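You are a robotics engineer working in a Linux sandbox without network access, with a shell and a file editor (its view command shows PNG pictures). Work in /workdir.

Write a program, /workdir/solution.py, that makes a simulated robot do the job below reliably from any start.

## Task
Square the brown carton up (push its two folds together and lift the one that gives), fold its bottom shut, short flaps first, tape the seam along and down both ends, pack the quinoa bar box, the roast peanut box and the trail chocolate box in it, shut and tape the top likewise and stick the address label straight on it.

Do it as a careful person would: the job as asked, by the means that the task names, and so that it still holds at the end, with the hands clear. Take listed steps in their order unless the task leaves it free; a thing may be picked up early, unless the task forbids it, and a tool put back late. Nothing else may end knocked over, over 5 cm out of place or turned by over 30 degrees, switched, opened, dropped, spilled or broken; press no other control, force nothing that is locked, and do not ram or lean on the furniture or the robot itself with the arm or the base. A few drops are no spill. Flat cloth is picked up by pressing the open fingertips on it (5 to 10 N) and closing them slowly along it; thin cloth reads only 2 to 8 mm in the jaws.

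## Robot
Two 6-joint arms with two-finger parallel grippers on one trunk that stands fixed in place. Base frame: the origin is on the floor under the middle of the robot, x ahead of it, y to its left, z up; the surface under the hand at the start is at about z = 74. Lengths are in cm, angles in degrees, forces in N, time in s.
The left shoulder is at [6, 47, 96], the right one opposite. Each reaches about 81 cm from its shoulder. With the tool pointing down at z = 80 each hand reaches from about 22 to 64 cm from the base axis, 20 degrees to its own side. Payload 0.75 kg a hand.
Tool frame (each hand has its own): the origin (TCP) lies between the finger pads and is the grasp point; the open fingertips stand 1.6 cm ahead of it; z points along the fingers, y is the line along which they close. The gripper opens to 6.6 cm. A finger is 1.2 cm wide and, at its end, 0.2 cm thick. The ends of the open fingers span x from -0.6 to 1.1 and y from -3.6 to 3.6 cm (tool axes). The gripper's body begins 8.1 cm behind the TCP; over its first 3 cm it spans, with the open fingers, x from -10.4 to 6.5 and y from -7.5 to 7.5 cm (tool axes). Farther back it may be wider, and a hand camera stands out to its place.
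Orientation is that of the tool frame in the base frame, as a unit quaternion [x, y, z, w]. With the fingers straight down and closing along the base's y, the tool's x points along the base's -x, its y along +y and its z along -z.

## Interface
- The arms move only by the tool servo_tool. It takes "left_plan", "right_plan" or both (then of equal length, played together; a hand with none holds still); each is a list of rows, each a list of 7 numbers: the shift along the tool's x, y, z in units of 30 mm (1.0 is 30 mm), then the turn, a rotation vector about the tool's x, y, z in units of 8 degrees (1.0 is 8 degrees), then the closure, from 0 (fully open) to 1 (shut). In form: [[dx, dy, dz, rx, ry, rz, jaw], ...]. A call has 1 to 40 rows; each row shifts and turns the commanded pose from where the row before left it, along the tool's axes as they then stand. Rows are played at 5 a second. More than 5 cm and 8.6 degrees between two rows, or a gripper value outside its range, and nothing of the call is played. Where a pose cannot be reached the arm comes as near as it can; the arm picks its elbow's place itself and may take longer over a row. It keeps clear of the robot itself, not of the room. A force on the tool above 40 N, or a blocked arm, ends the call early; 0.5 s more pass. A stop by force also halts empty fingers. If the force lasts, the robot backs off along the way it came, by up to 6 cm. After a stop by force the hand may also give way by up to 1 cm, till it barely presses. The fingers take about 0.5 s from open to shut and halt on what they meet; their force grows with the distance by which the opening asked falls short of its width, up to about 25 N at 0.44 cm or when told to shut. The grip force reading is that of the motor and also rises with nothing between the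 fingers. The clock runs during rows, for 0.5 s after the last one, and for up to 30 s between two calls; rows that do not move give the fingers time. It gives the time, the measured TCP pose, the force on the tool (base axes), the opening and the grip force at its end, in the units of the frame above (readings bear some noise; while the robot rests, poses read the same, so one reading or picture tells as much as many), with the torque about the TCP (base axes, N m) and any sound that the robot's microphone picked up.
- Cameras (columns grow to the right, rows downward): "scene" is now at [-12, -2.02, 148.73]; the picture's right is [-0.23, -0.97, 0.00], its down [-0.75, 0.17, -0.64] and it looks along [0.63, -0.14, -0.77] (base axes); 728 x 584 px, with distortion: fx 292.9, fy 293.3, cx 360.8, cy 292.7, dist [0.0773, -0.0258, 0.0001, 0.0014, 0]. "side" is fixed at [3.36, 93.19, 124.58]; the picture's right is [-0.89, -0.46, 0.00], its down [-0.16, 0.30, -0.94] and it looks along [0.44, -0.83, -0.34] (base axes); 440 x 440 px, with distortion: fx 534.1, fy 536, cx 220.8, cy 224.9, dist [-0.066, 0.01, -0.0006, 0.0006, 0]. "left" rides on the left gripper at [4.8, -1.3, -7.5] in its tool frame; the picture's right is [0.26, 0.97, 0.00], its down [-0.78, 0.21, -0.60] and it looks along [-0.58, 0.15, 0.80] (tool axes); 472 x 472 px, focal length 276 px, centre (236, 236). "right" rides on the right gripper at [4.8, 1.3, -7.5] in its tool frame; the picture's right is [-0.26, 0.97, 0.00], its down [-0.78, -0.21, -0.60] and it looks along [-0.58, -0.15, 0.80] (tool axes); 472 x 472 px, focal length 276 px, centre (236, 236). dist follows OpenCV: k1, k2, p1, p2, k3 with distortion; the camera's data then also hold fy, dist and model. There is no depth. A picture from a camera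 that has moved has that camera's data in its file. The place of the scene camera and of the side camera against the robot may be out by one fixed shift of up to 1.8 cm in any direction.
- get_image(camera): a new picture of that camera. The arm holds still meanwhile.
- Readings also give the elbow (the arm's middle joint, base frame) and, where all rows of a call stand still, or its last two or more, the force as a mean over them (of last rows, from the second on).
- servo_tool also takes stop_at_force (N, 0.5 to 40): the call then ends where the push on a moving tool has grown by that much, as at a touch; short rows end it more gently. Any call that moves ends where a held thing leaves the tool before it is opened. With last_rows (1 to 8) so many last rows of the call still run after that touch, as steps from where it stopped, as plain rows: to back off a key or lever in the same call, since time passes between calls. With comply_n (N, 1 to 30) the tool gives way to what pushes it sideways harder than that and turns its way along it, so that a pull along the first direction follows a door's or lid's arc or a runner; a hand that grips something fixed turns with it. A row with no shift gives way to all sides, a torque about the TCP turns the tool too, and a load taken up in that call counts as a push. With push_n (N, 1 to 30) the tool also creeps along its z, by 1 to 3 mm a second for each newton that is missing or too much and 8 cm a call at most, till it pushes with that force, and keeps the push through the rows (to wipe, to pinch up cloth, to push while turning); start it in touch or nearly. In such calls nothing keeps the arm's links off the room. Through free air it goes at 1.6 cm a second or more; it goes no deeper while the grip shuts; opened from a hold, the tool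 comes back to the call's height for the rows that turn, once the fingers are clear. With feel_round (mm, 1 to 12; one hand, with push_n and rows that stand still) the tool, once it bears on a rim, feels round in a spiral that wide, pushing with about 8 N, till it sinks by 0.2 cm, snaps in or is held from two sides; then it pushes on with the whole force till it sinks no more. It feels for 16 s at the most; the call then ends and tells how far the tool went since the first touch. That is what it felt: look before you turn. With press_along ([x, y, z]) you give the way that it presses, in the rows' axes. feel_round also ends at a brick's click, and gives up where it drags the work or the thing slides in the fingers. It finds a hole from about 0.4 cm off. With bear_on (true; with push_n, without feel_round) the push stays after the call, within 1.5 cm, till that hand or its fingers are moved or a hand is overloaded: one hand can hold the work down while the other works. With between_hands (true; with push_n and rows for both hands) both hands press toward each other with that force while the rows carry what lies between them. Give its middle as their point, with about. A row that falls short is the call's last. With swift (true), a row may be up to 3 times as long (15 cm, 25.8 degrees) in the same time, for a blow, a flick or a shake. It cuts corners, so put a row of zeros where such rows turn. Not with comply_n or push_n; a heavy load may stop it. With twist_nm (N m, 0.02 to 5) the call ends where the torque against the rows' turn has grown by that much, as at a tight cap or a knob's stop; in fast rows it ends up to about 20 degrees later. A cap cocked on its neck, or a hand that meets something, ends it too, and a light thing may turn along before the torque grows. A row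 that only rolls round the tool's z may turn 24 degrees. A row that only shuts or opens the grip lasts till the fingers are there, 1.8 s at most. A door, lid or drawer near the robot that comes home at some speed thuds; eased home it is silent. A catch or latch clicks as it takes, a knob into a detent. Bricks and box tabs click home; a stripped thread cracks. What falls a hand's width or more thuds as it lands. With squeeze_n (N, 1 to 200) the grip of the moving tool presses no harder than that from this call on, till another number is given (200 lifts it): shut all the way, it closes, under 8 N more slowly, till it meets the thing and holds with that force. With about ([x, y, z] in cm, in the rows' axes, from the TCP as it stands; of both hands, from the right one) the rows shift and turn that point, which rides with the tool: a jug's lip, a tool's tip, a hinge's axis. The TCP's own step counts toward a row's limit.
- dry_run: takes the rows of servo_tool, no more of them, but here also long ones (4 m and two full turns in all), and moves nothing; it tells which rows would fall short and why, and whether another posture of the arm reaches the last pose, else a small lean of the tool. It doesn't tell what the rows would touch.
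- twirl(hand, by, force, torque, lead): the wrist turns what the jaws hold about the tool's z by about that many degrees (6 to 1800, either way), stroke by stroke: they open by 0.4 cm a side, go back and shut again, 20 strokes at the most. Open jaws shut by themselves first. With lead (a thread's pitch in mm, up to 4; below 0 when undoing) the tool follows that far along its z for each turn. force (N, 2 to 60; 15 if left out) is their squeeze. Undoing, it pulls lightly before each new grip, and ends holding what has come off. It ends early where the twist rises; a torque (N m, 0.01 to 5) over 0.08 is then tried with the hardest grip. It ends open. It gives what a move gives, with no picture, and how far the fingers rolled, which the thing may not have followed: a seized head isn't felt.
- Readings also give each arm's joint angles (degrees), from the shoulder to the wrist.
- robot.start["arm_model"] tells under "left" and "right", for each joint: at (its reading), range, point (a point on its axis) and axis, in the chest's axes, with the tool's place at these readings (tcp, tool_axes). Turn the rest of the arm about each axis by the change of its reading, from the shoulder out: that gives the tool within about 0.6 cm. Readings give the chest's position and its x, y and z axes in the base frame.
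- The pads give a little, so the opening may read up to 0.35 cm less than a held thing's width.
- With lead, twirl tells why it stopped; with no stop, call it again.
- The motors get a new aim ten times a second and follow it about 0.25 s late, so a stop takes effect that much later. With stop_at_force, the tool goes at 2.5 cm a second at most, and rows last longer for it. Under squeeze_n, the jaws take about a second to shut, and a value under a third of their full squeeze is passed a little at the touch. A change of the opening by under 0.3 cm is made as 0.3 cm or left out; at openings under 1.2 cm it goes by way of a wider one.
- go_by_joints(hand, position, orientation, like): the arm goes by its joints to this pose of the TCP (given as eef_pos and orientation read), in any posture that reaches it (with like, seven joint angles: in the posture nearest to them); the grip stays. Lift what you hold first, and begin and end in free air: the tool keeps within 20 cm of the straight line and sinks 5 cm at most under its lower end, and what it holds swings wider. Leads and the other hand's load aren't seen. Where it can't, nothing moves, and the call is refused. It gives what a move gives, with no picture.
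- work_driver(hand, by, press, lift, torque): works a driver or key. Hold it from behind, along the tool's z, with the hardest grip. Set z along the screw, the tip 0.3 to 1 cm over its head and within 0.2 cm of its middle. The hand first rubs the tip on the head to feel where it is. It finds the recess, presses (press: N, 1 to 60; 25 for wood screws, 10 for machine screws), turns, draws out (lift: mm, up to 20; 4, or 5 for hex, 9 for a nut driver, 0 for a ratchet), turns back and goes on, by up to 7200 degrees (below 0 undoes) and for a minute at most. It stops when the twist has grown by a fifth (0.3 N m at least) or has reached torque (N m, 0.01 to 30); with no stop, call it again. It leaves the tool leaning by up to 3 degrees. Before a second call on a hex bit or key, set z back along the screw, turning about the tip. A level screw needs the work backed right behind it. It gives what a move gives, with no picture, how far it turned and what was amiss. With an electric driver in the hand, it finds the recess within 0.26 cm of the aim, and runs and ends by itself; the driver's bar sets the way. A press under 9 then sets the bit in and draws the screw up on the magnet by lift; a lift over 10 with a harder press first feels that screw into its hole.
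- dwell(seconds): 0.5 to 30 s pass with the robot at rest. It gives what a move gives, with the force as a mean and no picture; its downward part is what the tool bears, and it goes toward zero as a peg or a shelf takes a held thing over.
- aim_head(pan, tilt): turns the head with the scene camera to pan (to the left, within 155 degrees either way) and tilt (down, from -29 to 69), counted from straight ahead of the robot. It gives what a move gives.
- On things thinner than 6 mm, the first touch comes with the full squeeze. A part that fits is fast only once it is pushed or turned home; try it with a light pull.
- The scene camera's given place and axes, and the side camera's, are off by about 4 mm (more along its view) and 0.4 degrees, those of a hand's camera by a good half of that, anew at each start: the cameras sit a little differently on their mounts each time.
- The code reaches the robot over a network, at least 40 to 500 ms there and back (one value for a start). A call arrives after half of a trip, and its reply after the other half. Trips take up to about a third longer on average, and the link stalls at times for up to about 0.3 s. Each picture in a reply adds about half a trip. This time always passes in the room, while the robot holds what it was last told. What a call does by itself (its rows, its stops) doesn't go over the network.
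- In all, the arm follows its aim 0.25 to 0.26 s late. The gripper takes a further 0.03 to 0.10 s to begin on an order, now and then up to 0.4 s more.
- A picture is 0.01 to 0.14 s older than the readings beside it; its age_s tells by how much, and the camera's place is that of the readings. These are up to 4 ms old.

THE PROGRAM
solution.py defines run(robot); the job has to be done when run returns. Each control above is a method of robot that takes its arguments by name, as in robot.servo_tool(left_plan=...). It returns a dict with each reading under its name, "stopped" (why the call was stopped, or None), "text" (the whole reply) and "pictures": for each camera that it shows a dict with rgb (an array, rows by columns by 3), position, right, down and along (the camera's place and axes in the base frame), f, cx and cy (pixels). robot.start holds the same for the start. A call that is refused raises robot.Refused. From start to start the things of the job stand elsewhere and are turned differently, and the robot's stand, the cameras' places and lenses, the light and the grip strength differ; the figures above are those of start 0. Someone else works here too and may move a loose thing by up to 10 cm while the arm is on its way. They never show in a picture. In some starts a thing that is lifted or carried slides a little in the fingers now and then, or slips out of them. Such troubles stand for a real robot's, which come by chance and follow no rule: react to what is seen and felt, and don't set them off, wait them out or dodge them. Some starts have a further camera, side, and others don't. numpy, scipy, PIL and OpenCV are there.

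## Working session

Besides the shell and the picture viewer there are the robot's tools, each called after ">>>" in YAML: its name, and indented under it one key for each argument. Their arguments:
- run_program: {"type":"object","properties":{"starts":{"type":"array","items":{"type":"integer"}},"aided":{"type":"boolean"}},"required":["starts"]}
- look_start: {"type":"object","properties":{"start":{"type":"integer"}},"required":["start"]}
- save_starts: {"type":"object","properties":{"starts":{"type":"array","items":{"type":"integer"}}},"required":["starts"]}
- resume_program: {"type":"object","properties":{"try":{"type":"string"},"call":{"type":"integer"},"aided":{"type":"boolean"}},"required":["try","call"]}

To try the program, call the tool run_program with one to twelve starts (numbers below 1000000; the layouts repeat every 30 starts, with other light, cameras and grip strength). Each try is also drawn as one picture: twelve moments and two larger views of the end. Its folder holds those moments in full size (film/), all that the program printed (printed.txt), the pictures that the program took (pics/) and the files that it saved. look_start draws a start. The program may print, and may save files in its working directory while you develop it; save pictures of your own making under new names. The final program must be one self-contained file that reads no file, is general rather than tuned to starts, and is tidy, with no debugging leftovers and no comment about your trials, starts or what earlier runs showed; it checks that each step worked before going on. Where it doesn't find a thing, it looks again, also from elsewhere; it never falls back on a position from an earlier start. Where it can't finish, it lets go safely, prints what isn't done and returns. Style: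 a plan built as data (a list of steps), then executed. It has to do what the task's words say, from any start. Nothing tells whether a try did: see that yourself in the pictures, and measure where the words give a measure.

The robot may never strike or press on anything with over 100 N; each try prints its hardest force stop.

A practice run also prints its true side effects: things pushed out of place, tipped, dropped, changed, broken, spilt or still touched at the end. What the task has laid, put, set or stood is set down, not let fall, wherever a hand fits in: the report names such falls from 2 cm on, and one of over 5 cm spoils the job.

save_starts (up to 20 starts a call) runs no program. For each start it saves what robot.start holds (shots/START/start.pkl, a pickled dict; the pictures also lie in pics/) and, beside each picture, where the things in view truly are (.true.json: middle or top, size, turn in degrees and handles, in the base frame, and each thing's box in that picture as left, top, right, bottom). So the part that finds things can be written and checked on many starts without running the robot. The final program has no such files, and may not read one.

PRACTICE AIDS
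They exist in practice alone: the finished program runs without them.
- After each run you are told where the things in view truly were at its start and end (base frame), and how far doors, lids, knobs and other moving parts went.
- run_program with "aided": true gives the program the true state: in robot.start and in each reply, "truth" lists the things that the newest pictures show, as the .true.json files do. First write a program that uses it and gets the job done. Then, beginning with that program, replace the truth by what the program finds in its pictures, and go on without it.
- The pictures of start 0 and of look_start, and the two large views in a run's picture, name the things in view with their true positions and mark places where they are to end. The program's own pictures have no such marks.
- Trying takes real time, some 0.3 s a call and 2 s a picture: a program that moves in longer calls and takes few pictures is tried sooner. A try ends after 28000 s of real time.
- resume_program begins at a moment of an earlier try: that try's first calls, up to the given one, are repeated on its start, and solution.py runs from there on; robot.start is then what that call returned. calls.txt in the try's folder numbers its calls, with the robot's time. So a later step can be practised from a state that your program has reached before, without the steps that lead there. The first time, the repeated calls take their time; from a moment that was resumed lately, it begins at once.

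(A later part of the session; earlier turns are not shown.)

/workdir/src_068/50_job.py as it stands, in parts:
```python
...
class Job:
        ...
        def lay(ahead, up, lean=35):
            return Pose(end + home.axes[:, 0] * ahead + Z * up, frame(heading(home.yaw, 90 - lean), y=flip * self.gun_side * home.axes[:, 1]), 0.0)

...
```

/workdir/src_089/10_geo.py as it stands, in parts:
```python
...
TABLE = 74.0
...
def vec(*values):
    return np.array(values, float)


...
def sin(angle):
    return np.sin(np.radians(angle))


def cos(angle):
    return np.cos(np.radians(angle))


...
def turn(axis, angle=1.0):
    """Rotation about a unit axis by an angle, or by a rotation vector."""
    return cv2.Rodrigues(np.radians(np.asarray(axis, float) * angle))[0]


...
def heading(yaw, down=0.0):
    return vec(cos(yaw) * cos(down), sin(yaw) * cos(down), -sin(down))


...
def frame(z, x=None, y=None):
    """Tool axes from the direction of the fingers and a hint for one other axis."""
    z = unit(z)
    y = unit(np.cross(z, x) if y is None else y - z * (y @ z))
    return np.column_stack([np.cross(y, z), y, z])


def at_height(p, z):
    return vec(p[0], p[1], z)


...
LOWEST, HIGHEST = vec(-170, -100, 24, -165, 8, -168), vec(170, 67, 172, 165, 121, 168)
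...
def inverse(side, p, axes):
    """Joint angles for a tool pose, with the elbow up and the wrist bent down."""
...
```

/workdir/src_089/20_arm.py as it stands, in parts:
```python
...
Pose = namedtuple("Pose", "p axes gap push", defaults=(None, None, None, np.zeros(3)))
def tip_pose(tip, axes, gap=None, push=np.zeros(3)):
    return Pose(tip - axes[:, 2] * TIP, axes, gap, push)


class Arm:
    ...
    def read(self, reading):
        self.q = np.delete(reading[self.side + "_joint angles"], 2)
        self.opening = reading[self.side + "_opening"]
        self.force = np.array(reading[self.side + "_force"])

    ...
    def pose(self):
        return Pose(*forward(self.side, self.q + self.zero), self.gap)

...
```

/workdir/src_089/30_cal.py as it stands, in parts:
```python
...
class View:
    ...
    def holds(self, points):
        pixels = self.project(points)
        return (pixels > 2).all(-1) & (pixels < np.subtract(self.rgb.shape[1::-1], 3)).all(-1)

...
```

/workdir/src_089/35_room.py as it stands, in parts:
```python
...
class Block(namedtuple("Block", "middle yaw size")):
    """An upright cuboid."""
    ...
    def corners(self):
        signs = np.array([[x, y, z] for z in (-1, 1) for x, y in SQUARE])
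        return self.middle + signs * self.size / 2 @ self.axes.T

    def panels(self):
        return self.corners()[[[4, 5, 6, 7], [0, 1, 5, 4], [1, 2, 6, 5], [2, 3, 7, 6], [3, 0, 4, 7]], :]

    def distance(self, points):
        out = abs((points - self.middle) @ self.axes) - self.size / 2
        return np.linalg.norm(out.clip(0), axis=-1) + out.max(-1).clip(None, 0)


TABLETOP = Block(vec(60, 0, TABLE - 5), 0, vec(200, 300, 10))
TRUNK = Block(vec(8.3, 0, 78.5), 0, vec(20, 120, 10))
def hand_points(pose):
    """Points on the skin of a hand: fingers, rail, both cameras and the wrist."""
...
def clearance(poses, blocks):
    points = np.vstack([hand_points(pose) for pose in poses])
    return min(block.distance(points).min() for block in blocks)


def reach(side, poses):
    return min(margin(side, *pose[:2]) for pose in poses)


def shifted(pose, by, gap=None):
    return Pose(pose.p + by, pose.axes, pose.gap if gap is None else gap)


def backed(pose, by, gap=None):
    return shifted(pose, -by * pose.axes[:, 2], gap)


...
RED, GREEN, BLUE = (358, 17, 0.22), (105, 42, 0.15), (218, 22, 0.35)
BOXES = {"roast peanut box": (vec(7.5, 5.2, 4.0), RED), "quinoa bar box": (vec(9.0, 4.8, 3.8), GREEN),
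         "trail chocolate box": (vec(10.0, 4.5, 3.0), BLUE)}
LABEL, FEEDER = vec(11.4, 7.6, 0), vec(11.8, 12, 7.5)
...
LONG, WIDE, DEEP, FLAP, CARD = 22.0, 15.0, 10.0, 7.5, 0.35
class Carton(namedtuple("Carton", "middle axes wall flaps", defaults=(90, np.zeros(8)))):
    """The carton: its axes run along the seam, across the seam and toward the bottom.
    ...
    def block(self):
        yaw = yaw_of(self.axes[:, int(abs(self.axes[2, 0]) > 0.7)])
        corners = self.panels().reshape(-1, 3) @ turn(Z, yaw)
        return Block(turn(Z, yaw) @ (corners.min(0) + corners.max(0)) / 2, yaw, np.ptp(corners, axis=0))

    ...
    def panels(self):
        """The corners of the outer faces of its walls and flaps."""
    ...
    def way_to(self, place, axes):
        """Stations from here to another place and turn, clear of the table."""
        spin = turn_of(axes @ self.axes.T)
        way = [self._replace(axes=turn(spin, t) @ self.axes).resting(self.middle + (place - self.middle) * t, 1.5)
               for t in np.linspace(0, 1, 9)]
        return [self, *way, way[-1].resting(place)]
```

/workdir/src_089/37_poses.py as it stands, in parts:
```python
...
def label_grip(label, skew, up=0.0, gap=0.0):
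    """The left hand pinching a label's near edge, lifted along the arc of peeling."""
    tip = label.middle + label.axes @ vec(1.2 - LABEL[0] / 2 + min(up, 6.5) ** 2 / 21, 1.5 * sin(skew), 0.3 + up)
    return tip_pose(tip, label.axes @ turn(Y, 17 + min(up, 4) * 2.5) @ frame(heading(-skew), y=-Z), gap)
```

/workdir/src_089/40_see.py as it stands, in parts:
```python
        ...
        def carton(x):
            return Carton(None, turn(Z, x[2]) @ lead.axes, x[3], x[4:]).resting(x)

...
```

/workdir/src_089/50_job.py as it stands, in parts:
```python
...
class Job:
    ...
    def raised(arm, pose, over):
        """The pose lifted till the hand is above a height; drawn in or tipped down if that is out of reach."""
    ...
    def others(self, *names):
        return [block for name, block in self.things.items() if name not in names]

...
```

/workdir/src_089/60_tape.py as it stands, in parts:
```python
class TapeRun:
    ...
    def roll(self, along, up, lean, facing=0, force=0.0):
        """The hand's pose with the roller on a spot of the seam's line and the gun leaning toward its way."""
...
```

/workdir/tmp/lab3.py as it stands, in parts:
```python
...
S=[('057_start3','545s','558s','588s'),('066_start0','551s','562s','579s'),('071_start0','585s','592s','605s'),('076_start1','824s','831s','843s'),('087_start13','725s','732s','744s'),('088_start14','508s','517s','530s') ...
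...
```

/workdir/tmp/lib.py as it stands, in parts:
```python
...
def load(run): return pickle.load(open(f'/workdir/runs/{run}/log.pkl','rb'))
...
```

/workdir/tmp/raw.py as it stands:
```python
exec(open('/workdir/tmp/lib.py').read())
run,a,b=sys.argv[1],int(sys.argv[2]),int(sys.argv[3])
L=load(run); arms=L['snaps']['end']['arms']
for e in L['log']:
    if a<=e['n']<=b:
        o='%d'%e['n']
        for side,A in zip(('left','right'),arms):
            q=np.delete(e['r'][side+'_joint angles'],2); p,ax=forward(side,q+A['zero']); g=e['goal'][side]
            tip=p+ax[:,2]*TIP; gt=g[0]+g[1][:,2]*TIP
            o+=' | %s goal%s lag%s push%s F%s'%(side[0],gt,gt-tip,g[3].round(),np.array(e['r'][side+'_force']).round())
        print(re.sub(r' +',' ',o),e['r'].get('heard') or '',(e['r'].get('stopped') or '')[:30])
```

```bash
cd /workdir; sed 's/  */ /g' runs/094_start18/notes.txt | grep -v carton | sed 's/\[(array.*//' | cut -c1-200 | head -44
```

```text
#290 (90, 60) (12, 36) 0.0 
#293 held [ 37.1 -14.3 87. ] 137.0 88 ex [-0.74, 0.67, 0.01] L [ 6.5 8.3 -0.4] [ 4. 10. 2.] R [ 6.3 -7.9 0. ] [ -1. -11. -2.]
#295 up [ 37. -14.2 88.8] 138.0 78 ex [-0.74, 0.67, 0.08] L [ 6.5 8.4 -0.5] [-3. 8. -4.] R [ 6.3 -7.8 0.2] [-0. -6. -4.]
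#299 (45, 60) (24, 36) 0.0 
#302 held [ 37.5 -14.2 86.9] 138.0 88 ex [-0.75, 0.66, 0.0] L [6.3 8.6 0.3] [-5. 10. -2.] R [ 6.5 -7.8 0.5] [ 0. -13. -1.]
#304 up [ 37.5 -14.2 86.9] 139.0 88 ex [-0.75, 0.66, 0.0] L [6.1 8.6 3.2] [-5. 10. -2.] R [ 6.4 -7.9 3.8] [ 1. -9. -3.]
#308 (30, 60) (12, 36) 0.0 
#311 held [ 37.7 -14.3 86.7] 139.0 89 ex [-0.76, 0.65, 0.0] L [6.4 8.5 0.3] [-6. 9. -3.] R [ 6.6 -7.9 0.5] [ 0. -10. -3.]
#313 up [ 37.8 -14.2 88.5] 140.0 87 ex [-0.76, 0.63, 0.16] L [6.3 8.5 0.3] [-9. 9. -2.] R [ 6.9 -7.8 0.6] [-0. -8. -4.]
#317 (0, 60) (3, 36) 0.0 
#317 TROUBLE the left arm cannot reach that far [('<module>', 'got = runpy.run_path("solution.py")["run"](Robot())'), ('run', 'dev(job)'), ('dev', 'body.move({a: job.route(a, p) for a, p in at(off=3).
#319 (30, 60) (36, 36) 0.0 
#322 held [ 37.9 -14.3 86.8] 140.0 89 ex [-0.77, 0.64, 0.0] L [6.1 8.8 0.3] [-3. 10. -2.] R [ 6.2 -7.9 0.4] [ -0. -11. -1.]
#324 up [ 38. -14.4 86.9] 141.0 88 ex [-0.77, 0.63, 0.0] L [6.1 8.9 3.2] [-5. 9. -3.] R [ 6.2 -7.8 3.6] [-0. -9. -3.]
#328 (-30, 60) (20, 36) 0.0 
#331 held [ 38.3 -14.2 86.8] 144.0 89 ex [-0.81, 0.59, 0.0] L [6.4 8.7 0.1] [-3. 9. -2.] R [ 6.7 -7.8 0.4] [ 0. -10. -4.]
#333 up [ 38.5 -14.2 88.7] 143.0 86 ex [-0.79, 0.59, 0.16] L [6.4 8.7 0.3] [-6. 9. -4.] R [ 7. -7.8 0.4] [-0. -9. -3.]
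#337 (60, 60) (45, 36) 0.0 
#340 held [ 38.6 -14.2 86.7] 142.0 89 ex [-0.78, 0.62, 0.0] L [6.1 8.7 0.6] [6. 9. 3.] R [ 6.3 -7.9 0.5] [ -0. -10. -1.]
#342 up [ 38.6 -14. 88.4] 142.0 88 ex [-0.79, 0.6, 0.15] L [6.1 8.6 0.6] [-1. 7. -3.] R [ 6.6 -7.8 1. ] [-1. -8. -3.]
#346 (60, 30) (24, 24) 0.0 
#349 held [ 38.9 -13.8 86.7] 143.0 90 ex [-0.8, 0.6, 0.0] L [6.1 8.6 0.3] [-3. 9. -1.] R [ 6. -7.8 0.4] [ -1. -13. 0.]
#351 up [ 38.6 -13.6 88.6] 145.0 84 ex [-0.81, 0.57, 0.11] L [5.8 8.6 1.6] [-2. 9. -2.] R [ 6.1 -7.8 0.5] [-2. -5. -4.]
#355 (60, 0) (24, 24) 0.0 
#358 held [ 38.6 -13. 86.7] 147.0 90 ex [-0.84, 0.54, 0.0] L [5.9 8.7 0.5] [-3. 10. -2.] R [ 5.8 -7.8 0.8] [ 0. -11. -2.]
#360 up [ 38.2 -12.9 88.3] 148.0 85 ex [-0.85, 0.53, 0.1] L [5.6 8.6 1.6] [-3. 7. -2.] R [ 5.8 -7.8 0.9] [-2. -7. -5.]
#364 (60, 0) (24, 12) 0.0 
#367 held [ 38.5 -12.5 86.6] 150.0 90 ex [-0.87, 0.49, 0.0] L [6.1 8.6 0.8] [-1. 9. -2.] R [ 6.1 -7.8 0.9] [ 1. -12. -2.]
#369 up [ 38. -12.2 88.3] 152.0 85 ex [-0.88, 0.47, 0.11] L [5.7 8.7 1.6] [-0. 7. -3.] R [ 5.9 -7.8 0.8] [-1. -5. -5.]
#373 (60, 30) (24, 36) 0.0 
#376 held [ 38.2 -12. 86.7] 153.0 90 ex [-0.89, 0.46, 0.0] L [5.7 8.7 0.7] [ 4. 11. 2.] R [ 5.9 -7.9 0.7] [ 2. -12. -1.]
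#378 up [ 37.9 -12.1 88.4] 153.0 85 ex [-0.88, 0.46, 0.11] L [5.8 8.7 1.7] [-2. 8. -2.] R [ 5.9 -7.9 0.8] [-1. -6. -4.]
#382 (60, 90) (24, 12) 0.0 
#385 held [ 37.6 -11.6 86.6] 152.0 90 ex [-0.88, 0.47, 0.0] L [5.8 8.7 1.1] [ 5. 11. 1.] R [ 5.9 -7.8 0.5] [ 1. -14. -2.]
#387 up [ 37.3 -11.6 88.6] 151.0 85 ex [-0.87, 0.47, 0.14] L [5.9 8.6 1.8] [-3. 8. -3.] R [ 6. -7.8 0.5] [-1. -5. -5.]
```

```bash
cd /workdir && cat > tmp/to3.py <<'EOF'
exec(open('/workdir/tmp/lib.py').read())
def unplain(d):
    f = lambda v: globals()[v[0]](*map(f, v[1:])) if isinstance(v, tuple) and v and isinstance(v[0], str) and v[0][0].isupper() else {k: f(x) for k, x in v.items()} if isinstance(v, dict) else [f(x) for x in v] if isinstance(v, list) else v
    return {k: f(v) for k, v in d.items()}
np.set_printoptions(precision=2)
def options(self, side, stations, face, spot):
        blocks, options = self.others("carton") + [TABLETOP, TRUNK], []
        half = abs(face) @ vec(LONG, WIDE, DEEP) / 2 + CARD
        for phase in range(0, 360, 30):
            across = turn(face, phase) @ Z
            for tilt in (12, 24, 36):
                for flip in (1, -1):
                    axes = frame(across * sin(tilt) - face * cos(tilt), x=flip * across)
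                    grip = tip_pose(spot + face * (half + 0.6 * sin(tilt)), axes, 0.0)
                    poses = [place.holds(backed(grip, 3)) for place in (stations[0], stations[-1])]
                    poses[1:1] = [place.holds(grip) for place in stations]
                    joints = np.array([inverse(side, *pose[:2]) for pose in poses])
                    room = min((joints - LOWEST).min(), (HIGHEST - joints).min(), 12)
                    if room > 0 and abs(np.diff(joints, axis=0)).max() < 45:
                        travel = abs(np.diff(joints, axis=0)).max(); cl=clearance(poses, blocks)
                        options.append((room + 6 * min(cl, 2.5) - travel / 4 - tilt / 6, phase, tilt, flip, room, cl, travel, joints[:,2].min(), np.array([-p.axes[2,2] for p in poses[1:-1]])))
        return sorted(options,key=lambda o:-o[0])
for run in sys.argv[1:]:
    L=load(run); S=L['snaps']
    job=Job.__new__(Job); job.__dict__.update(unplain(S['14']['job'])); carton=job.carton
    near = -np.sign(carton.axes[1, 1]); upright = turn(Z, -8) @ np.diag([-near, -near, 1.0])
    st=carton.way_to(job.spot("rolling"), turn(heading(82), 90) @ upright)
    st2=st[-1].way_to(job.spot("packing"), turn(heading(82), 180) @ upright)
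    print('==',run,job.corner)
    for st,spot in ((st,near * 6 * X + 0.8 * Z),(st2,-3.8*Z)):
        side=Y*np.sign(st[0].axes[1,1])
        O=[options(job,s,st,face,spot) for s,face in (('left',side),('right',-side))]
        f=lambda o:'%.0f ph%d t%d f%d room%.0f cl%.1f tr%.0f el%.0f dip %.2f %.2f %.2f'%(*o[:8],o[8][0],o[8][5],o[8][-1])
        print('  now ',f(O[0][0]),'|',f(O[1][0]))
        a,b=max(product(*O),key=lambda p:p[0][0]+p[1][0]-80*max(np.minimum(p[0][8],p[1][8]).max()-0.12,0))
        print('  pair',f(a),'|',f(b))
EOF
python3 tmp/to3.py 088_start14 088_start15 089_start16 089_start17 089_start18 089_start19 089_start20 089_start21; python3 tmp/raw.py 089_start19 322 328
```

```text
== 088_start14 [33.   35.75 74.  ]
  now  16 ph120 t36 f-1 room12 cl2.8 tr18 el45 dip 0.29 0.46 0.51 | 15 ph120 t24 f1 room12 cl2.1 tr22 el102 dip 0.20 0.01 -0.35
  pair 16 ph90 t36 f-1 room12 cl3.6 tr20 el71 dip 0.00 0.31 0.59 | 15 ph120 t24 f1 room12 cl2.1 tr22 el102 dip 0.20 0.01 -0.35
  now  14 ph90 t12 f-1 room11 cl1.4 tr13 el90 dip 0.21 0.15 -0.00 | 21 ph300 t12 f-1 room12 cl2.7 tr16 el108 dip 0.18 0.20 0.10
  pair 14 ph90 t12 f-1 room11 cl1.4 tr13 el90 dip 0.21 0.15 -0.00 | 19 ph60 t12 f-1 room12 cl1.9 tr12 el121 dip -0.18 -0.05 0.10
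== 088_start15 [32.5 36.  74. ]
  now  19 ph120 t24 f-1 room12 cl2.4 tr15 el63 dip 0.20 0.29 0.35 | 16 ph150 t24 f1 room12 cl5.3 tr28 el97 dip 0.35 0.21 -0.20
  pair 19 ph120 t24 f-1 room12 cl2.4 tr15 el63 dip 0.20 0.29 0.35 | 15 ph60 t24 f1 room12 cl1.8 tr16 el122 dip -0.20 -0.29 -0.35
  now  14 ph30 t36 f-1 room12 cl3.2 tr28 el88 dip 0.29 0.57 0.51 | 21 ph300 t12 f-1 room12 cl2.7 tr16 el109 dip 0.18 0.20 0.10
  pair 14 ph30 t36 f-1 room12 cl3.2 tr28 el88 dip 0.29 0.57 0.51 | 19 ph60 t12 f-1 room12 cl2.0 tr12 el122 dip -0.18 -0.05 0.10
== 089_start16 [32.75 35.5  74.  ]
  now  16 ph120 t36 f-1 room12 cl4.0 tr19 el46 dip 0.29 0.47 0.51 | 16 ph120 t24 f1 room12 cl2.2 tr22 el103 dip 0.20 0.00 -0.35
  pair 16 ph120 t36 f-1 room12 cl4.0 tr19 el46 dip 0.29 0.47 0.51 | 15 ph60 t24 f1 room12 cl1.9 tr16 el121 dip -0.20 -0.28 -0.35
  now  14 ph30 t36 f-1 room12 cl3.2 tr28 el87 dip 0.29 0.57 0.51 | 21 ph300 t12 f-1 room12 cl2.7 tr16 el108 dip 0.18 0.20 0.10
  pair 14 ph30 t36 f-1 room12 cl3.2 tr28 el87 dip 0.29 0.57 0.51 | 20 ph60 t12 f-1 room12 cl2.1 tr12 el121 dip -0.18 -0.05 0.10
== 089_start17 [27.75 25.25 74.  ]
  now  19 ph150 t24 f-1 room12 cl4.5 tr15 el66 dip 0.35 0.29 0.20 | 10 ph150 t36 f1 room10 cl4.4 tr33 el97 dip 0.51 0.24 -0.29
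  pair 19 ph90 t24 f-1 room12 cl4.5 tr15 el83 dip -0.00 0.18 0.41 | 10 ph120 t24 f1 room12 cl1.3 tr22 el115 dip 0.20 0.00 -0.35
  now  6 ph60 t36 f-1 room12 cl1.3 tr30 el78 dip 0.51 0.57 0.29 | 21 ph300 t12 f-1 room12 cl2.7 tr16 el121 dip 0.18 0.20 0.10
  pair 6 ph60 t36 f-1 room12 cl1.3 tr30 el78 dip 0.51 0.57 0.29 | 19 ph60 t12 f-1 room12 cl2.1 tr13 el133 dip -0.18 -0.05 0.10
== 089_start18 [27.   31.25 74.  ]
  now  20 ph150 t24 f1 room12 cl6.2 tr14 el67 dip 0.35 0.28 0.20 | 10 ph150 t36 f1 room10 cl3.9 tr37 el99 dip 0.51 0.25 -0.29
  pair 20 ph150 t24 f1 room12 cl6.2 tr14 el67 dip 0.35 0.28 0.20 | 5 ph90 t24 f1 room9 cl0.8 tr18 el124 dip -0.00 -0.17 -0.41
  now  13 ph60 t36 f-1 room12 cl3.1 tr30 el79 dip 0.51 0.57 0.29 | 21 ph300 t12 f-1 room12 cl2.7 tr16 el122 dip 0.18 0.20 0.10
  pair 13 ph60 t36 f-1 room12 cl3.1 tr30 el79 dip 0.51 0.57 0.29 | 17 ph60 t12 f-1 room11 cl1.8 tr13 el134 dip -0.18 -0.05 0.10
== 089_start19 [27.75 20.25 74.  ]
  now  19 ph150 t24 f1 room12 cl7.6 tr14 el66 dip 0.35 0.28 0.20 | 10 ph150 t36 f1 room10 cl4.2 tr36 el97 dip 0.51 0.25 -0.29
  pair 17 ph120 t12 f-1 room7 cl3.7 tr11 el62 dip 0.10 0.08 0.18 | 10 ph150 t36 f1 room10 cl4.2 tr36 el97 dip 0.51 0.25 -0.29
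  now  5 ph30 t24 f-1 room12 cl0.3 tr20 el95 dip 0.20 0.39 0.35 | 21 ph300 t12 f-1 room12 cl2.7 tr16 el125 dip 0.18 0.20 0.10
  pair 5 ph30 t24 f-1 room12 cl0.3 tr20 el95 dip 0.20 0.39 0.35 | 19 ph60 t12 f-1 room12 cl2.0 tr12 el135 dip -0.18 -0.05 0.10
== 089_start20 [32.75 36.   74.  ]
  now  17 ph90 t24 f-1 room10 cl3.6 tr15 el74 dip 0.00 0.18 0.41 | 15 ph120 t24 f1 room12 cl2.1 tr22 el103 dip 0.20 0.00 -0.35
  pair 17 ph90 t24 f-1 room10 cl3.6 tr15 el74 dip 0.00 0.18 0.41 | 15 ph120 t24 f1 room12 cl2.1 tr22 el103 dip 0.20 0.00 -0.35
  now  14 ph30 t36 f-1 room12 cl3.5 tr28 el87 dip 0.29 0.57 0.51 | 21 ph300 t12 f-1 room12 cl2.7 tr16 el108 dip 0.18 0.20 0.10
  pair 14 ph30 t36 f-1 room12 cl3.5 tr28 el87 dip 0.29 0.57 0.51 | 19 ph60 t12 f-1 room12 cl1.9 tr12 el121 dip -0.18 -0.05 0.10
== 089_start21 [32.25 35.75 74.  ]
  now  18 ph120 t24 f-1 room12 cl2.3 tr14 el64 dip 0.20 0.27 0.35 | 14 ph120 t24 f1 room12 cl1.9 tr22 el104 dip 0.20 0.01 -0.35
  pair 15 ph90 t24 f-1 room8 cl3.6 tr15 el70 dip -0.00 0.17 0.41 | 14 ph120 t24 f1 room12 cl1.9 tr22 el104 dip 0.20 0.01 -0.35
  now  14 ph30 t36 f-1 room12 cl3.4 tr28 el88 dip 0.29 0.57 0.51 | 21 ph300 t12 f-1 room12 cl2.7 tr16 el109 dip 0.18 0.20 0.10
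  pair 14 ph30 t36 f-1 room12 cl3.4 tr28 el88 dip 0.29 0.57 0.51 | 18 ph60 t12 f-1 room12 cl1.8 tr12 el122 dip -0.18 -0.05 0.10
323 | l goal[33. 2.9 89.8] lag[0.2 0.5 0.2] push[0. 0. 0.] F[-1. 2. 2.] | r goal[ 32.3 -19. 85.4] lag[-0.1 -0.2 -0.1] push[0. 0. 0.] F[-2. -1. 2.]  
324 | l goal[33. 2.9 85.4] lag[ 0.1 0.4 -0.3] push[0. 0. 0.] F[-2. 2. 6.] | r goal[ 32.3 -19. 85.4] lag[-0.1 -0.2 -0.1] push[0. 0. 0.] F[-1. -2. 2.]  
325 | l goal[32.9 -0.1 85.4] lag[-0.4 -0.2 -0.2] push[-0. -9. 0.] F[-1. 12. 0.] | r goal[ 32.4 -16.1 85.4] lag[-0.2 0.1 0.1] push[ 0. 9. -0.] F[ -2. -12. 1.]  
326 | l goal[36.2 2.9 83.2] lag[-1. 0.4 -3.6] push[-1. -9. -0.] F[1. 0. 5.] | r goal[ 34. -12.8 83.2] lag[-0.2 0.3 -0.3] push[1. 9. 0.] F[ 1. 1. -4.]  stopped in row 28 (left hand):
328 | l goal[37.2 2.5 86.8] lag[0. 0. 0.] push[0. 0. 0.] F[0. 0. 6.] | r goal[ 34.2 -13.2 83.4] lag[0. 0. 0.] push[0. 0. 0.] F[ 1. 0. -4.]  
```

```bash
cd /workdir && sed -i 's/for tilt in (12, 24, 36):/for tilt in (12, 24, 36, 48):/; s/room + 6 \* min(cl, 2.5)/room + np.interp(cl, [-3, 1.5, 2.5], [-60, 9, 15])/; s/-80\*max(np.minimum(p\[0\]\[8\],p\[1\]\[8\]).max()-0.12,0)/-np.interp(np.minimum(p[0][8],p[1][8]).max(),[0.1,0.21,0.5],[0,1,40])/' tmp/to3.py && python3 tmp/to3.py 088_start14 088_start15 089_start16 089_start17 089_start18 089_start19 089_start20 089_start21 | grep -v now
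```

```text
== 088_start14 [33.   35.75 74.  ]
  pair 16 ph90 t36 f-1 room12 cl3.6 tr20 el71 dip 0.00 0.31 0.59 | 15 ph120 t24 f1 room12 cl2.1 tr22 el102 dip 0.20 0.01 -0.35
  pair 14 ph30 t36 f-1 room12 cl3.5 tr28 el87 dip 0.29 0.57 0.51 | 21 ph300 t12 f-1 room12 cl2.7 tr16 el108 dip 0.18 0.20 0.10
== 088_start15 [32.5 36.  74. ]
  pair 19 ph120 t24 f-1 room12 cl2.4 tr15 el63 dip 0.20 0.29 0.35 | 15 ph60 t24 f1 room12 cl1.8 tr16 el122 dip -0.20 -0.29 -0.35
  pair 14 ph30 t36 f-1 room12 cl3.2 tr28 el88 dip 0.29 0.57 0.51 | 21 ph300 t12 f-1 room12 cl2.7 tr16 el109 dip 0.18 0.20 0.10
== 089_start16 [32.75 35.5  74.  ]
  pair 16 ph90 t36 f-1 room12 cl4.0 tr20 el71 dip 0.00 0.32 0.59 | 16 ph120 t24 f1 room12 cl2.2 tr22 el103 dip 0.20 0.00 -0.35
  pair 14 ph30 t36 f-1 room12 cl3.2 tr28 el87 dip 0.29 0.57 0.51 | 21 ph300 t12 f-1 room12 cl2.7 tr16 el108 dip 0.18 0.20 0.10
== 089_start17 [27.75 25.25 74.  ]
  pair 19 ph120 t12 f-1 room9 cl2.7 tr12 el66 dip 0.10 0.09 0.18 | 10 ph150 t36 f1 room10 cl4.4 tr33 el97 dip 0.51 0.24 -0.29
  pair 4 ph60 t36 f-1 room12 cl1.3 tr30 el78 dip 0.51 0.57 0.29 | 21 ph300 t12 f-1 room12 cl2.7 tr16 el121 dip 0.18 0.20 0.10
== 089_start18 [27.   31.25 74.  ]
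  pair 19 ph90 t24 f-1 room12 cl3.6 tr15 el80 dip 0.00 0.17 0.41 | 10 ph150 t36 f1 room10 cl3.9 tr37 el99 dip 0.51 0.25 -0.29
  pair 13 ph60 t36 f-1 room12 cl3.1 tr30 el79 dip 0.51 0.57 0.29 | 21 ph300 t12 f-1 room12 cl2.7 tr16 el122 dip 0.18 0.20 0.10
== 089_start19 [27.75 20.25 74.  ]
  pair 17 ph120 t12 f-1 room7 cl3.7 tr11 el62 dip 0.10 0.08 0.18 | 10 ph150 t36 f1 room10 cl4.2 tr36 el97 dip 0.51 0.25 -0.29
  pair 4 ph30 t36 f-1 room3 cl2.4 tr31 el87 dip 0.29 0.57 0.51 | 21 ph300 t12 f-1 room12 cl2.7 tr16 el125 dip 0.18 0.20 0.10
== 089_start20 [32.75 36.   74.  ]
  pair 17 ph90 t24 f-1 room10 cl3.6 tr15 el74 dip 0.00 0.18 0.41 | 15 ph120 t24 f1 room12 cl2.1 tr22 el103 dip 0.20 0.00 -0.35
  pair 14 ph30 t36 f-1 room12 cl3.5 tr28 el87 dip 0.29 0.57 0.51 | 21 ph300 t12 f-1 room12 cl2.7 tr16 el108 dip 0.18 0.20 0.10
== 089_start21 [32.25 35.75 74.  ]
  pair 18 ph120 t24 f-1 room12 cl2.3 tr14 el64 dip 0.20 0.27 0.35 | 14 ph120 t24 f1 room12 cl1.9 tr22 el104 dip 0.20 0.01 -0.35
  pair 14 ph30 t36 f-1 room12 cl3.4 tr28 el88 dip 0.29 0.57 0.51 | 21 ph300 t12 f-1 room12 cl2.7 tr16 el109 dip 0.18 0.20 0.10
```

```bash
cd /workdir && cat > tmp/pk.py <<'EOF'
exec(open('/workdir/tmp/lib.py').read())
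def pdist(panels,pts):
    o=[]
    for P in panels:
        a,b=P[1]-P[0],P[3]-P[0]; d=pts-P[0]; u=(d@a/(a@a)).clip(0,1); v=(d@b/(b@b)).clip(0,1)
        o.append(np.linalg.norm(d-u[:,None]*a-v[:,None]*b,axis=1).min())
    return np.array(o)
def pose(rim,yaw,size,across,floor,facing,pitch,lean):
    spin=turn(heading(yaw),lean)
    return Pose(at_height(rim+heading(yaw+90)*across,TABLE+floor+size[1]/2*abs(sin(lean)))+spin@Z*size[2],spin@frame(heading(yaw+facing,90-pitch),y=heading(yaw+facing+90)),size[1]+0.6)
for cx,cy in ((27,25.5),(27.8,20.2),(32.5,25.5),(32.5,35.5)):
    job=Job.__new__(Job); job.corner=vec(cx,cy,74); sp=job.spot('packing'); print(cx,cy,sp)
    for name,across,lean,facing,floor in (('quinoa bar box',3.9,12,180,.7),('roast peanut box',-2.8,-12,180,.7),('trail chocolate box',1.3,0,90,4.6)):
        o=name[:6]
        for pitch in (12,18,24):
            r=[];e=[];ro=[];rr=[]
            for d in (vec(0,0,0),2.4*heading(-60)):
                rim=at_height(sp,84.35)+d; P=pose(rim,174,BOXES[name][0],across,floor,facing,pitch,lean)
                e.append(min(inverse('left',*shifted(P,k*Z)[:2])[2] for k in (0,5))); r.append(reach('left',[P,shifted(P,5*Z)]))
                O=pose(rim,174,BOXES[name][0],1.3,10.3,facing,pitch,12*(facing==180)); ro.append(reach('left',[O]))
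                class A: side='left'
                rr.append(np.linalg.norm((Job.raised(A,O,74+17.85+4).p-O.p)[:2]))
            o+=' | p%d reach%s elbow%s over%s pull%s'%(pitch,np.round(r),np.round(e),np.round(ro),np.round(rr))
        print(re.sub(' +',' ',o))
for nearflap in (-10,-28):
  C=Carton(vec(0,0,79.35),turn(Z,174)@np.diag([1,-1,-1.]),90,vec(90,90,90,90,-41,nearflap,0,0))
  for name,across,leans,facing,floor in (('quinoa bar box',3.9,(9,12,15),180,.7),('roast peanut box',-2.8,(-8,-10,-12,-14),180,.7),('trail chocolate box',1.3,(0,),90,4.6),('roast peanut box',1.3,(0,),90,.7)):
    for lean in leans:
      for pitch in ((18,) if facing==180 else (12,)):
        P=pose(*C.seam,BOXES[name][0],across,floor,facing,pitch,lean)
        print(nearflap,name[:6],lean,pitch,pdist(C.panels()[[0,1,2,3,8,9,10,11]],np.vstack([hand_points(shifted(P,k*Z)) for k in range(6)]))-CARD)
print(C.panels()[8].mean(0)@turn(Z,174))
EOF
python3 tmp/pk.py
```

```text
27 25.5 [34.5 -1.5  0. ]
quinoa | p12 reach[19. 14.] elbow[67. 56.] over[31. 26.] pull[0. 0.] | p18 reach[20. 15.] elbow[71. 61.] over[33. 28.] pull[0. 0.] | p24 reach[21. 16.] elbow[75. 65.] over[34. 29.] pull[0. 0.]
roast | p12 reach[13. 7.] elbow[55. 41.] over[31. 26.] pull[0. 0.] | p18 reach[16. 10.] elbow[61. 49.] over[33. 28.] pull[0. 0.] | p24 reach[17. 12.] elbow[66. 55.] over[34. 30.] pull[0. 0.]
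trail | p12 reach[20. 14.] elbow[61. 49.] over[24. 18.] pull[0. 0.] | p18 reach[23. 18.] elbow[68. 58.] over[27. 22.] pull[0. 0.] | p24 reach[25. 20.] elbow[74. 65.] over[30. 25.] pull[0. 0.]
27.8 20.2 [35.2 -5.   0. ]
quinoa | p12 reach[11. 3.] elbow[51. 35.] over[24. 17.] pull[0. 1.] | p18 reach[13. 6.] elbow[56. 43.] over[26. 20.] pull[0. 0.] | p24 reach[14. 8.] elbow[61. 49.] over[27. 22.] pull[0. 0.]
roast | p12 reach[ 3. -13.] elbow[32. 11.] over[24. 17.] pull[0. 1.] | p18 reach[ 6. -13.] elbow[42. 11.] over[26. 20.] pull[0. 0.] | p24 reach[9. 1.] elbow[49. 32.] over[27. 22.] pull[0. 0.]
trail | p12 reach[ 11. -10.] elbow[43. 14.] over[ 14. -13.] pull[1. 0.] | p18 reach[15. 8.] elbow[53. 38.] over[19. 11.] pull[0. 2.] | p24 reach[18. 12.] elbow[61. 49.] over[23. 16.] pull[0. 0.]
32.5 25.5 [39.   0.3  0. ]
quinoa | p12 reach[17. 12.] elbow[64. 53.] over[29. 24.] pull[0. 0.] | p18 reach[19. 14.] elbow[69. 59.] over[32. 26.] pull[0. 0.] | p24 reach[20. 16.] elbow[73. 64.] over[33. 28.] pull[0. 0.]
roast | p12 reach[12. 5.] elbow[53. 37.] over[30. 24.] pull[0. 0.] | p18 reach[15. 9.] elbow[59. 47.] over[32. 27.] pull[0. 0.] | p24 reach[17. 11.] elbow[65. 54.] over[33. 29.] pull[0. 0.]
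trail | p12 reach[17. 11.] elbow[56. 43.] over[21. 14.] pull[0. 2.] | p18 reach[20. 15.] elbow[63. 52.] over[25. 18.] pull[0. 0.] | p24 reach[22. 17.] elbow[69. 59.] over[27. 22.] pull[0. 0.]
32.5 35.5 [39.   2.5  0. ]
quinoa | p12 reach[21. 16.] elbow[71. 62.] over[33. 28.] pull[0. 0.] | p18 reach[23. 18.] elbow[76. 67.] over[35. 30.] pull[0. 0.] | p24 reach[24. 19.] elbow[80. 71.] over[35. 32.] pull[0. 0.]
roast | p12 reach[17. 11.] elbow[62. 50.] over[33. 28.] pull[0. 0.] | p18 reach[19. 14.] elbow[67. 57.] over[35. 31.] pull[0. 0.] | p24 reach[20. 16.] elbow[73. 63.] over[35. 32.] pull[0. 0.]
trail | p12 reach[21. 16.] elbow[64. 53.] over[26. 20.] pull[0. 0.] | p18 reach[24. 19.] elbow[70. 60.] over[28. 23.] pull[0. 0.] | p24 reach[25. 21.] elbow[75. 67.] over[30. 26.] pull[0. 0.]
-10 quinoa 9 18 [0.5 2.3 2.2 6.  0.2 2.3 1.7 3.6]
-10 quinoa 12 18 [1.  1.8 2.1 5.9 0.9 1.6 1.7 3.6]
-10 quinoa 15 18 [1.2 1.2 2.  5.7 1.2 0.9 1.7 3.6]
-10 roast  -8 18 [ 1.4  1.3  2.3  6.2  1.5 -0.3  1.7  3.6]
-10 roast  -10 18 [ 1.1  1.6  2.3  6.1  1.1 -0.2  1.7  3.6]
-10 roast  -12 18 [0.7 2.  2.2 6.  0.7 0.2 1.7 3.6]
-10 roast  -14 18 [0.3 2.1 2.2 6.  0.3 0.7 1.7 3.6]
-10 trail  0 12 [5.5 2.9 5.8 5.8 3.1 1.3 3.5 3.5]
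-10 roast  0 12 [3.7 0.9 3.9 3.9 1.2 0.8 3.5 3.5]
-28 quinoa 9 18 [0.5 2.3 2.2 6.  0.2 2.3 1.7 3.6]
-28 quinoa 12 18 [1.  1.8 2.1 5.9 0.9 1.8 1.7 3.6]
-28 quinoa 15 18 [1.2 1.2 2.  5.7 1.2 1.2 1.7 3.6]
-28 roast  -8 18 [1.4 1.3 2.3 6.2 1.5 0.2 1.7 3.6]
-28 roast  -10 18 [1.1 1.6 2.3 6.1 1.1 0.7 1.7 3.6]
-28 roast  -12 18 [0.7 2.  2.2 6.  0.7 1.3 1.7 3.6]
-28 roast  -14 18 [0.3 2.1 2.2 6.  0.3 1.8 1.7 3.6]
-28 trail  0 12 [5.5 2.9 5.8 5.8 3.1 2.2 3.5 3.5]
-28 roast  0 12 [3.7 0.9 3.9 3.9 1.2 0.9 3.5 3.5]
[ 0.  10.2 87. ]
```

```bash
cd /workdir && cat >> tmp/lib.py <<'EOF'
def unplain(d):
    f = lambda v: globals()[v[0]](*map(f, v[1:])) if isinstance(v, tuple) and v and isinstance(v[0], str) and v[0][0].isupper() else {k: f(x) for k, x in v.items()} if isinstance(v, dict) else [f(x) for x in v] if isinstance(v, list) else v
    return {k: f(v) for k, v in d.items()}
def job_at(run,snap):
    job=Job.__new__(Job); job.__dict__.update(unplain(load(run)['snaps'][snap]['job'])); return job
EOF
cat > tmp/lb.py <<'EOF'
exec(open('/workdir/tmp/lib.py').read())
job=job_at('089_start19','26'); label=job.things['label']; print(label,job.carton.seam,job.corner,job.things['gun'][:2])
for d,way in [(0,0)]+list(product((2,3,4,6),(228,250,270,290,318))):
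    C=job.carton._replace(middle=job.carton.middle+d*heading(way),flaps=job.flaps); rim,seam=C.seam
    patch=Block(rim + heading(seam - 90) * 3.1 + 0.45 * Z, seam - 180, LABEL)
    def room(skew):
        grips = [label_grip(where, skew, up, 3.0) for where in (label, patch) for up in (0, 4, 11)]
        poses = grips + [backed(grip, 4) for grip in grips[::3]]
        return min(reach("left", poses) / 3, clearance(poses[:3] + poses[6:7], [C.block()]), 1.8) - abs(skew) / 100, reach("left", poses),clearance(poses[:3] + poses[6:7], [C.block()])
    s=max(range(-20,75,3),key=room); print(d,way,s,np.round(room(s),1),'feeder gap %.1f'%job.things['feeder'].distance(np.linspace(C.block().corners()[:4],np.roll(C.block().corners()[:4],1,0),12).reshape(-1,3)+Z).min())
print(pickle.load(open('tmp/lay.pkl','rb')))
EOF
python3 tmp/lb.py | cut -c1-2500; ls runs/089_start19/*s*.png | tail -5
```

```text
Block(middle=array([57.8, -8.8, 81.5]), yaw=np.float64(19.2), size=array([11.4,  7.6,  0. ])) (array([ 37.3, -14.2,  84.4]), 142.25) [27.8 20.2 74. ] (array([ 56.2, -72.5,  76.9]), np.float64(2.1999999999999993))
0 0 61 [-0.9  1.4 -0.3] feeder gap 5.1
2 228 58 [0.6 4.1 1.2] feeder gap 6.9
2 250 58 [0.5 4.1 1.1] feeder gap 6.4
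2 270 58 [0.2 4.1 0.8] feeder gap 5.8
2 290 61 [-0.1  1.4  0.8] feeder gap 5.1
2 318 61 [-0.8  1.4 -0.2] feeder gap 4.2
3 228 58 [0.8 4.1 2.2] feeder gap 7.8
3 250 58 [0.8 4.1 2.1] feeder gap 7.0
3 270 58 [0.8 4.1 1.6] feeder gap 6.2
3 290 58 [0.2 4.1 0.8] feeder gap 5.2
3 318 61 [-0.7  1.4 -0.1] feeder gap 3.7
4 228 58 [0.8 4.1 3.2] feeder gap 8.6
4 250 58 [0.8 4.1 3. ] feeder gap 7.7
4 270 58 [0.8 4.1 2.4] feeder gap 6.6
4 290 58 [0.8 4.1 1.3] feeder gap 5.4
4 318 61 [-0.6  1.4 -0. ] feeder gap 3.5
6 228 58 [0.8 4.1 5.2] feeder gap 10.4
6 250 58 [0.8 4.1 4.9] feeder gap 9.3
6 270 58 [0.8 4.1 3.9] feeder gap 7.9
6 290 58 [0.8 4.1 2.4] feeder gap 6.3
6 318 61 [-0.5  1.4  0.1] feeder gap 3.6
[(0, array([27. , 25.5, 74. ]), (array([59.8, -2.3, 81.5]), -34.0, array([11.4,  7.6,  0. ]))), (1, array([32.5, 25.5, 74. ]), (array([60.7, -4.8, 81.5]), 8.0, array([11.4,  7.6,  0. ]))), (2, array([32.5, 35.5, 74. ]), (array([63. ,  5.8, 81.5]), 18.0, array([11.4,  7.6,  0. ]))), (3, array([32.5, 35.5, 74. ]), (array([62.7,  4.5, 81.5]), 6.0, array([11.4,  7.6,  0. ]))), (4, array([32.5, 35.5, 74. ]), (array([62.7,  5.5, 81.5]), -5.0, array([11.4,  7.6,  0. ]))), (5, array([27. , 25.5, 74. ]), (array([56. , -6.2, 81.5]), 5.0, array([11.4,  7.6,  0. ]))), (6, array([27. , 25.5, 74. ]), (array([59.4, -0.7, 81.5]), -30.0, array([11.4,  7.6,  0. ]))), (7, array([32.5, 35.5, 74. ]), (array([65.1,  8.6, 81.5]), -37.0, array([11.4,  7.6,  0. ]))), (8, array([32.5, 35.5, 74. ]), (array([64.2,  8.9, 81.5]), -19.0, array([11.4,  7.6,  0. ]))), (9, array([27. , 25.5, 74. ]), (array([56.2, -3.9, 81.5]), -16.0, array([11.4,  7.6,  0. ]))), (10, array([32.5, 35.5, 74. ]), (array([63.2,  4.7, 81.5]), 16.0, array([11.4,  7.6,  0. ]))), (11, array([32.5, 35.5, 74. ]), (array([61.7,  5.7, 81.5]), -11.0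, array([11.4,  7.6,  0. ]))), (12, array([33. , 35.5, 74. ]), (array([64.6,  5.9, 81.5]), np.float64(8.0), array([11.4,  7.6,  0. ]))), (13, array([32.8, 25. , 74. ]), (array([60.9, -5.7, 81.5]), np.float64(0.8000000000000043), array([11.4,  7.6,  0. ]))), (14, array([33. , 35.8, 74. ]), (array([61.1,  7.9, 81.5]), np.float64(0.4), array([11.4,  7.6,  0. ]))), (15, array([32.5, 36. , 74. ]), (array([62.5,  7.2, 81.5]), np.float64(6.8), array([11.4,  7.6,  0. ]))), (16, array([32.8, 35.5, 74. ]), (array([62.5,  8.2, 81.5]), np.float64(-13.6), array([11.4,  7.6,  0. ]))), (17, array([27.8, 25.2, 74. ]), (array([55.8, -5.5, 81.5]), np.float64(-3.1999999999999957), array([11.4,  7.6,  0. ]))), (18, array([27. , 31.2, 74. ]), (array([57. ,  1.5, 81.5]), np.float64(-2.0000000000000004), array([11.4,  7.6,  0. ]))), (19, array([27.8, 20.2, 74. ]), (array([57.8, -8.8, 81.5]), np.float64(19.2), array([11.4,  7.6,  0. ]))), (20, array([32.8, 36. , 74. ]), (array([60.8,  7.7, 81.5]), np.float64(12.0), array([11.4,  7.6,  0. ]))), (21, array([32.2, 35.8, 74. ]), (array([62.6,  6.4, 81.5]), np.float64(0.40000000000000213), array([11.4,  7.6,  0. ])))]
runs/089_start19/554s.png
runs/089_start19/558s.png
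runs/089_start19/559s.png
runs/089_start19/567s.png
runs/089_start19/579s.png
```

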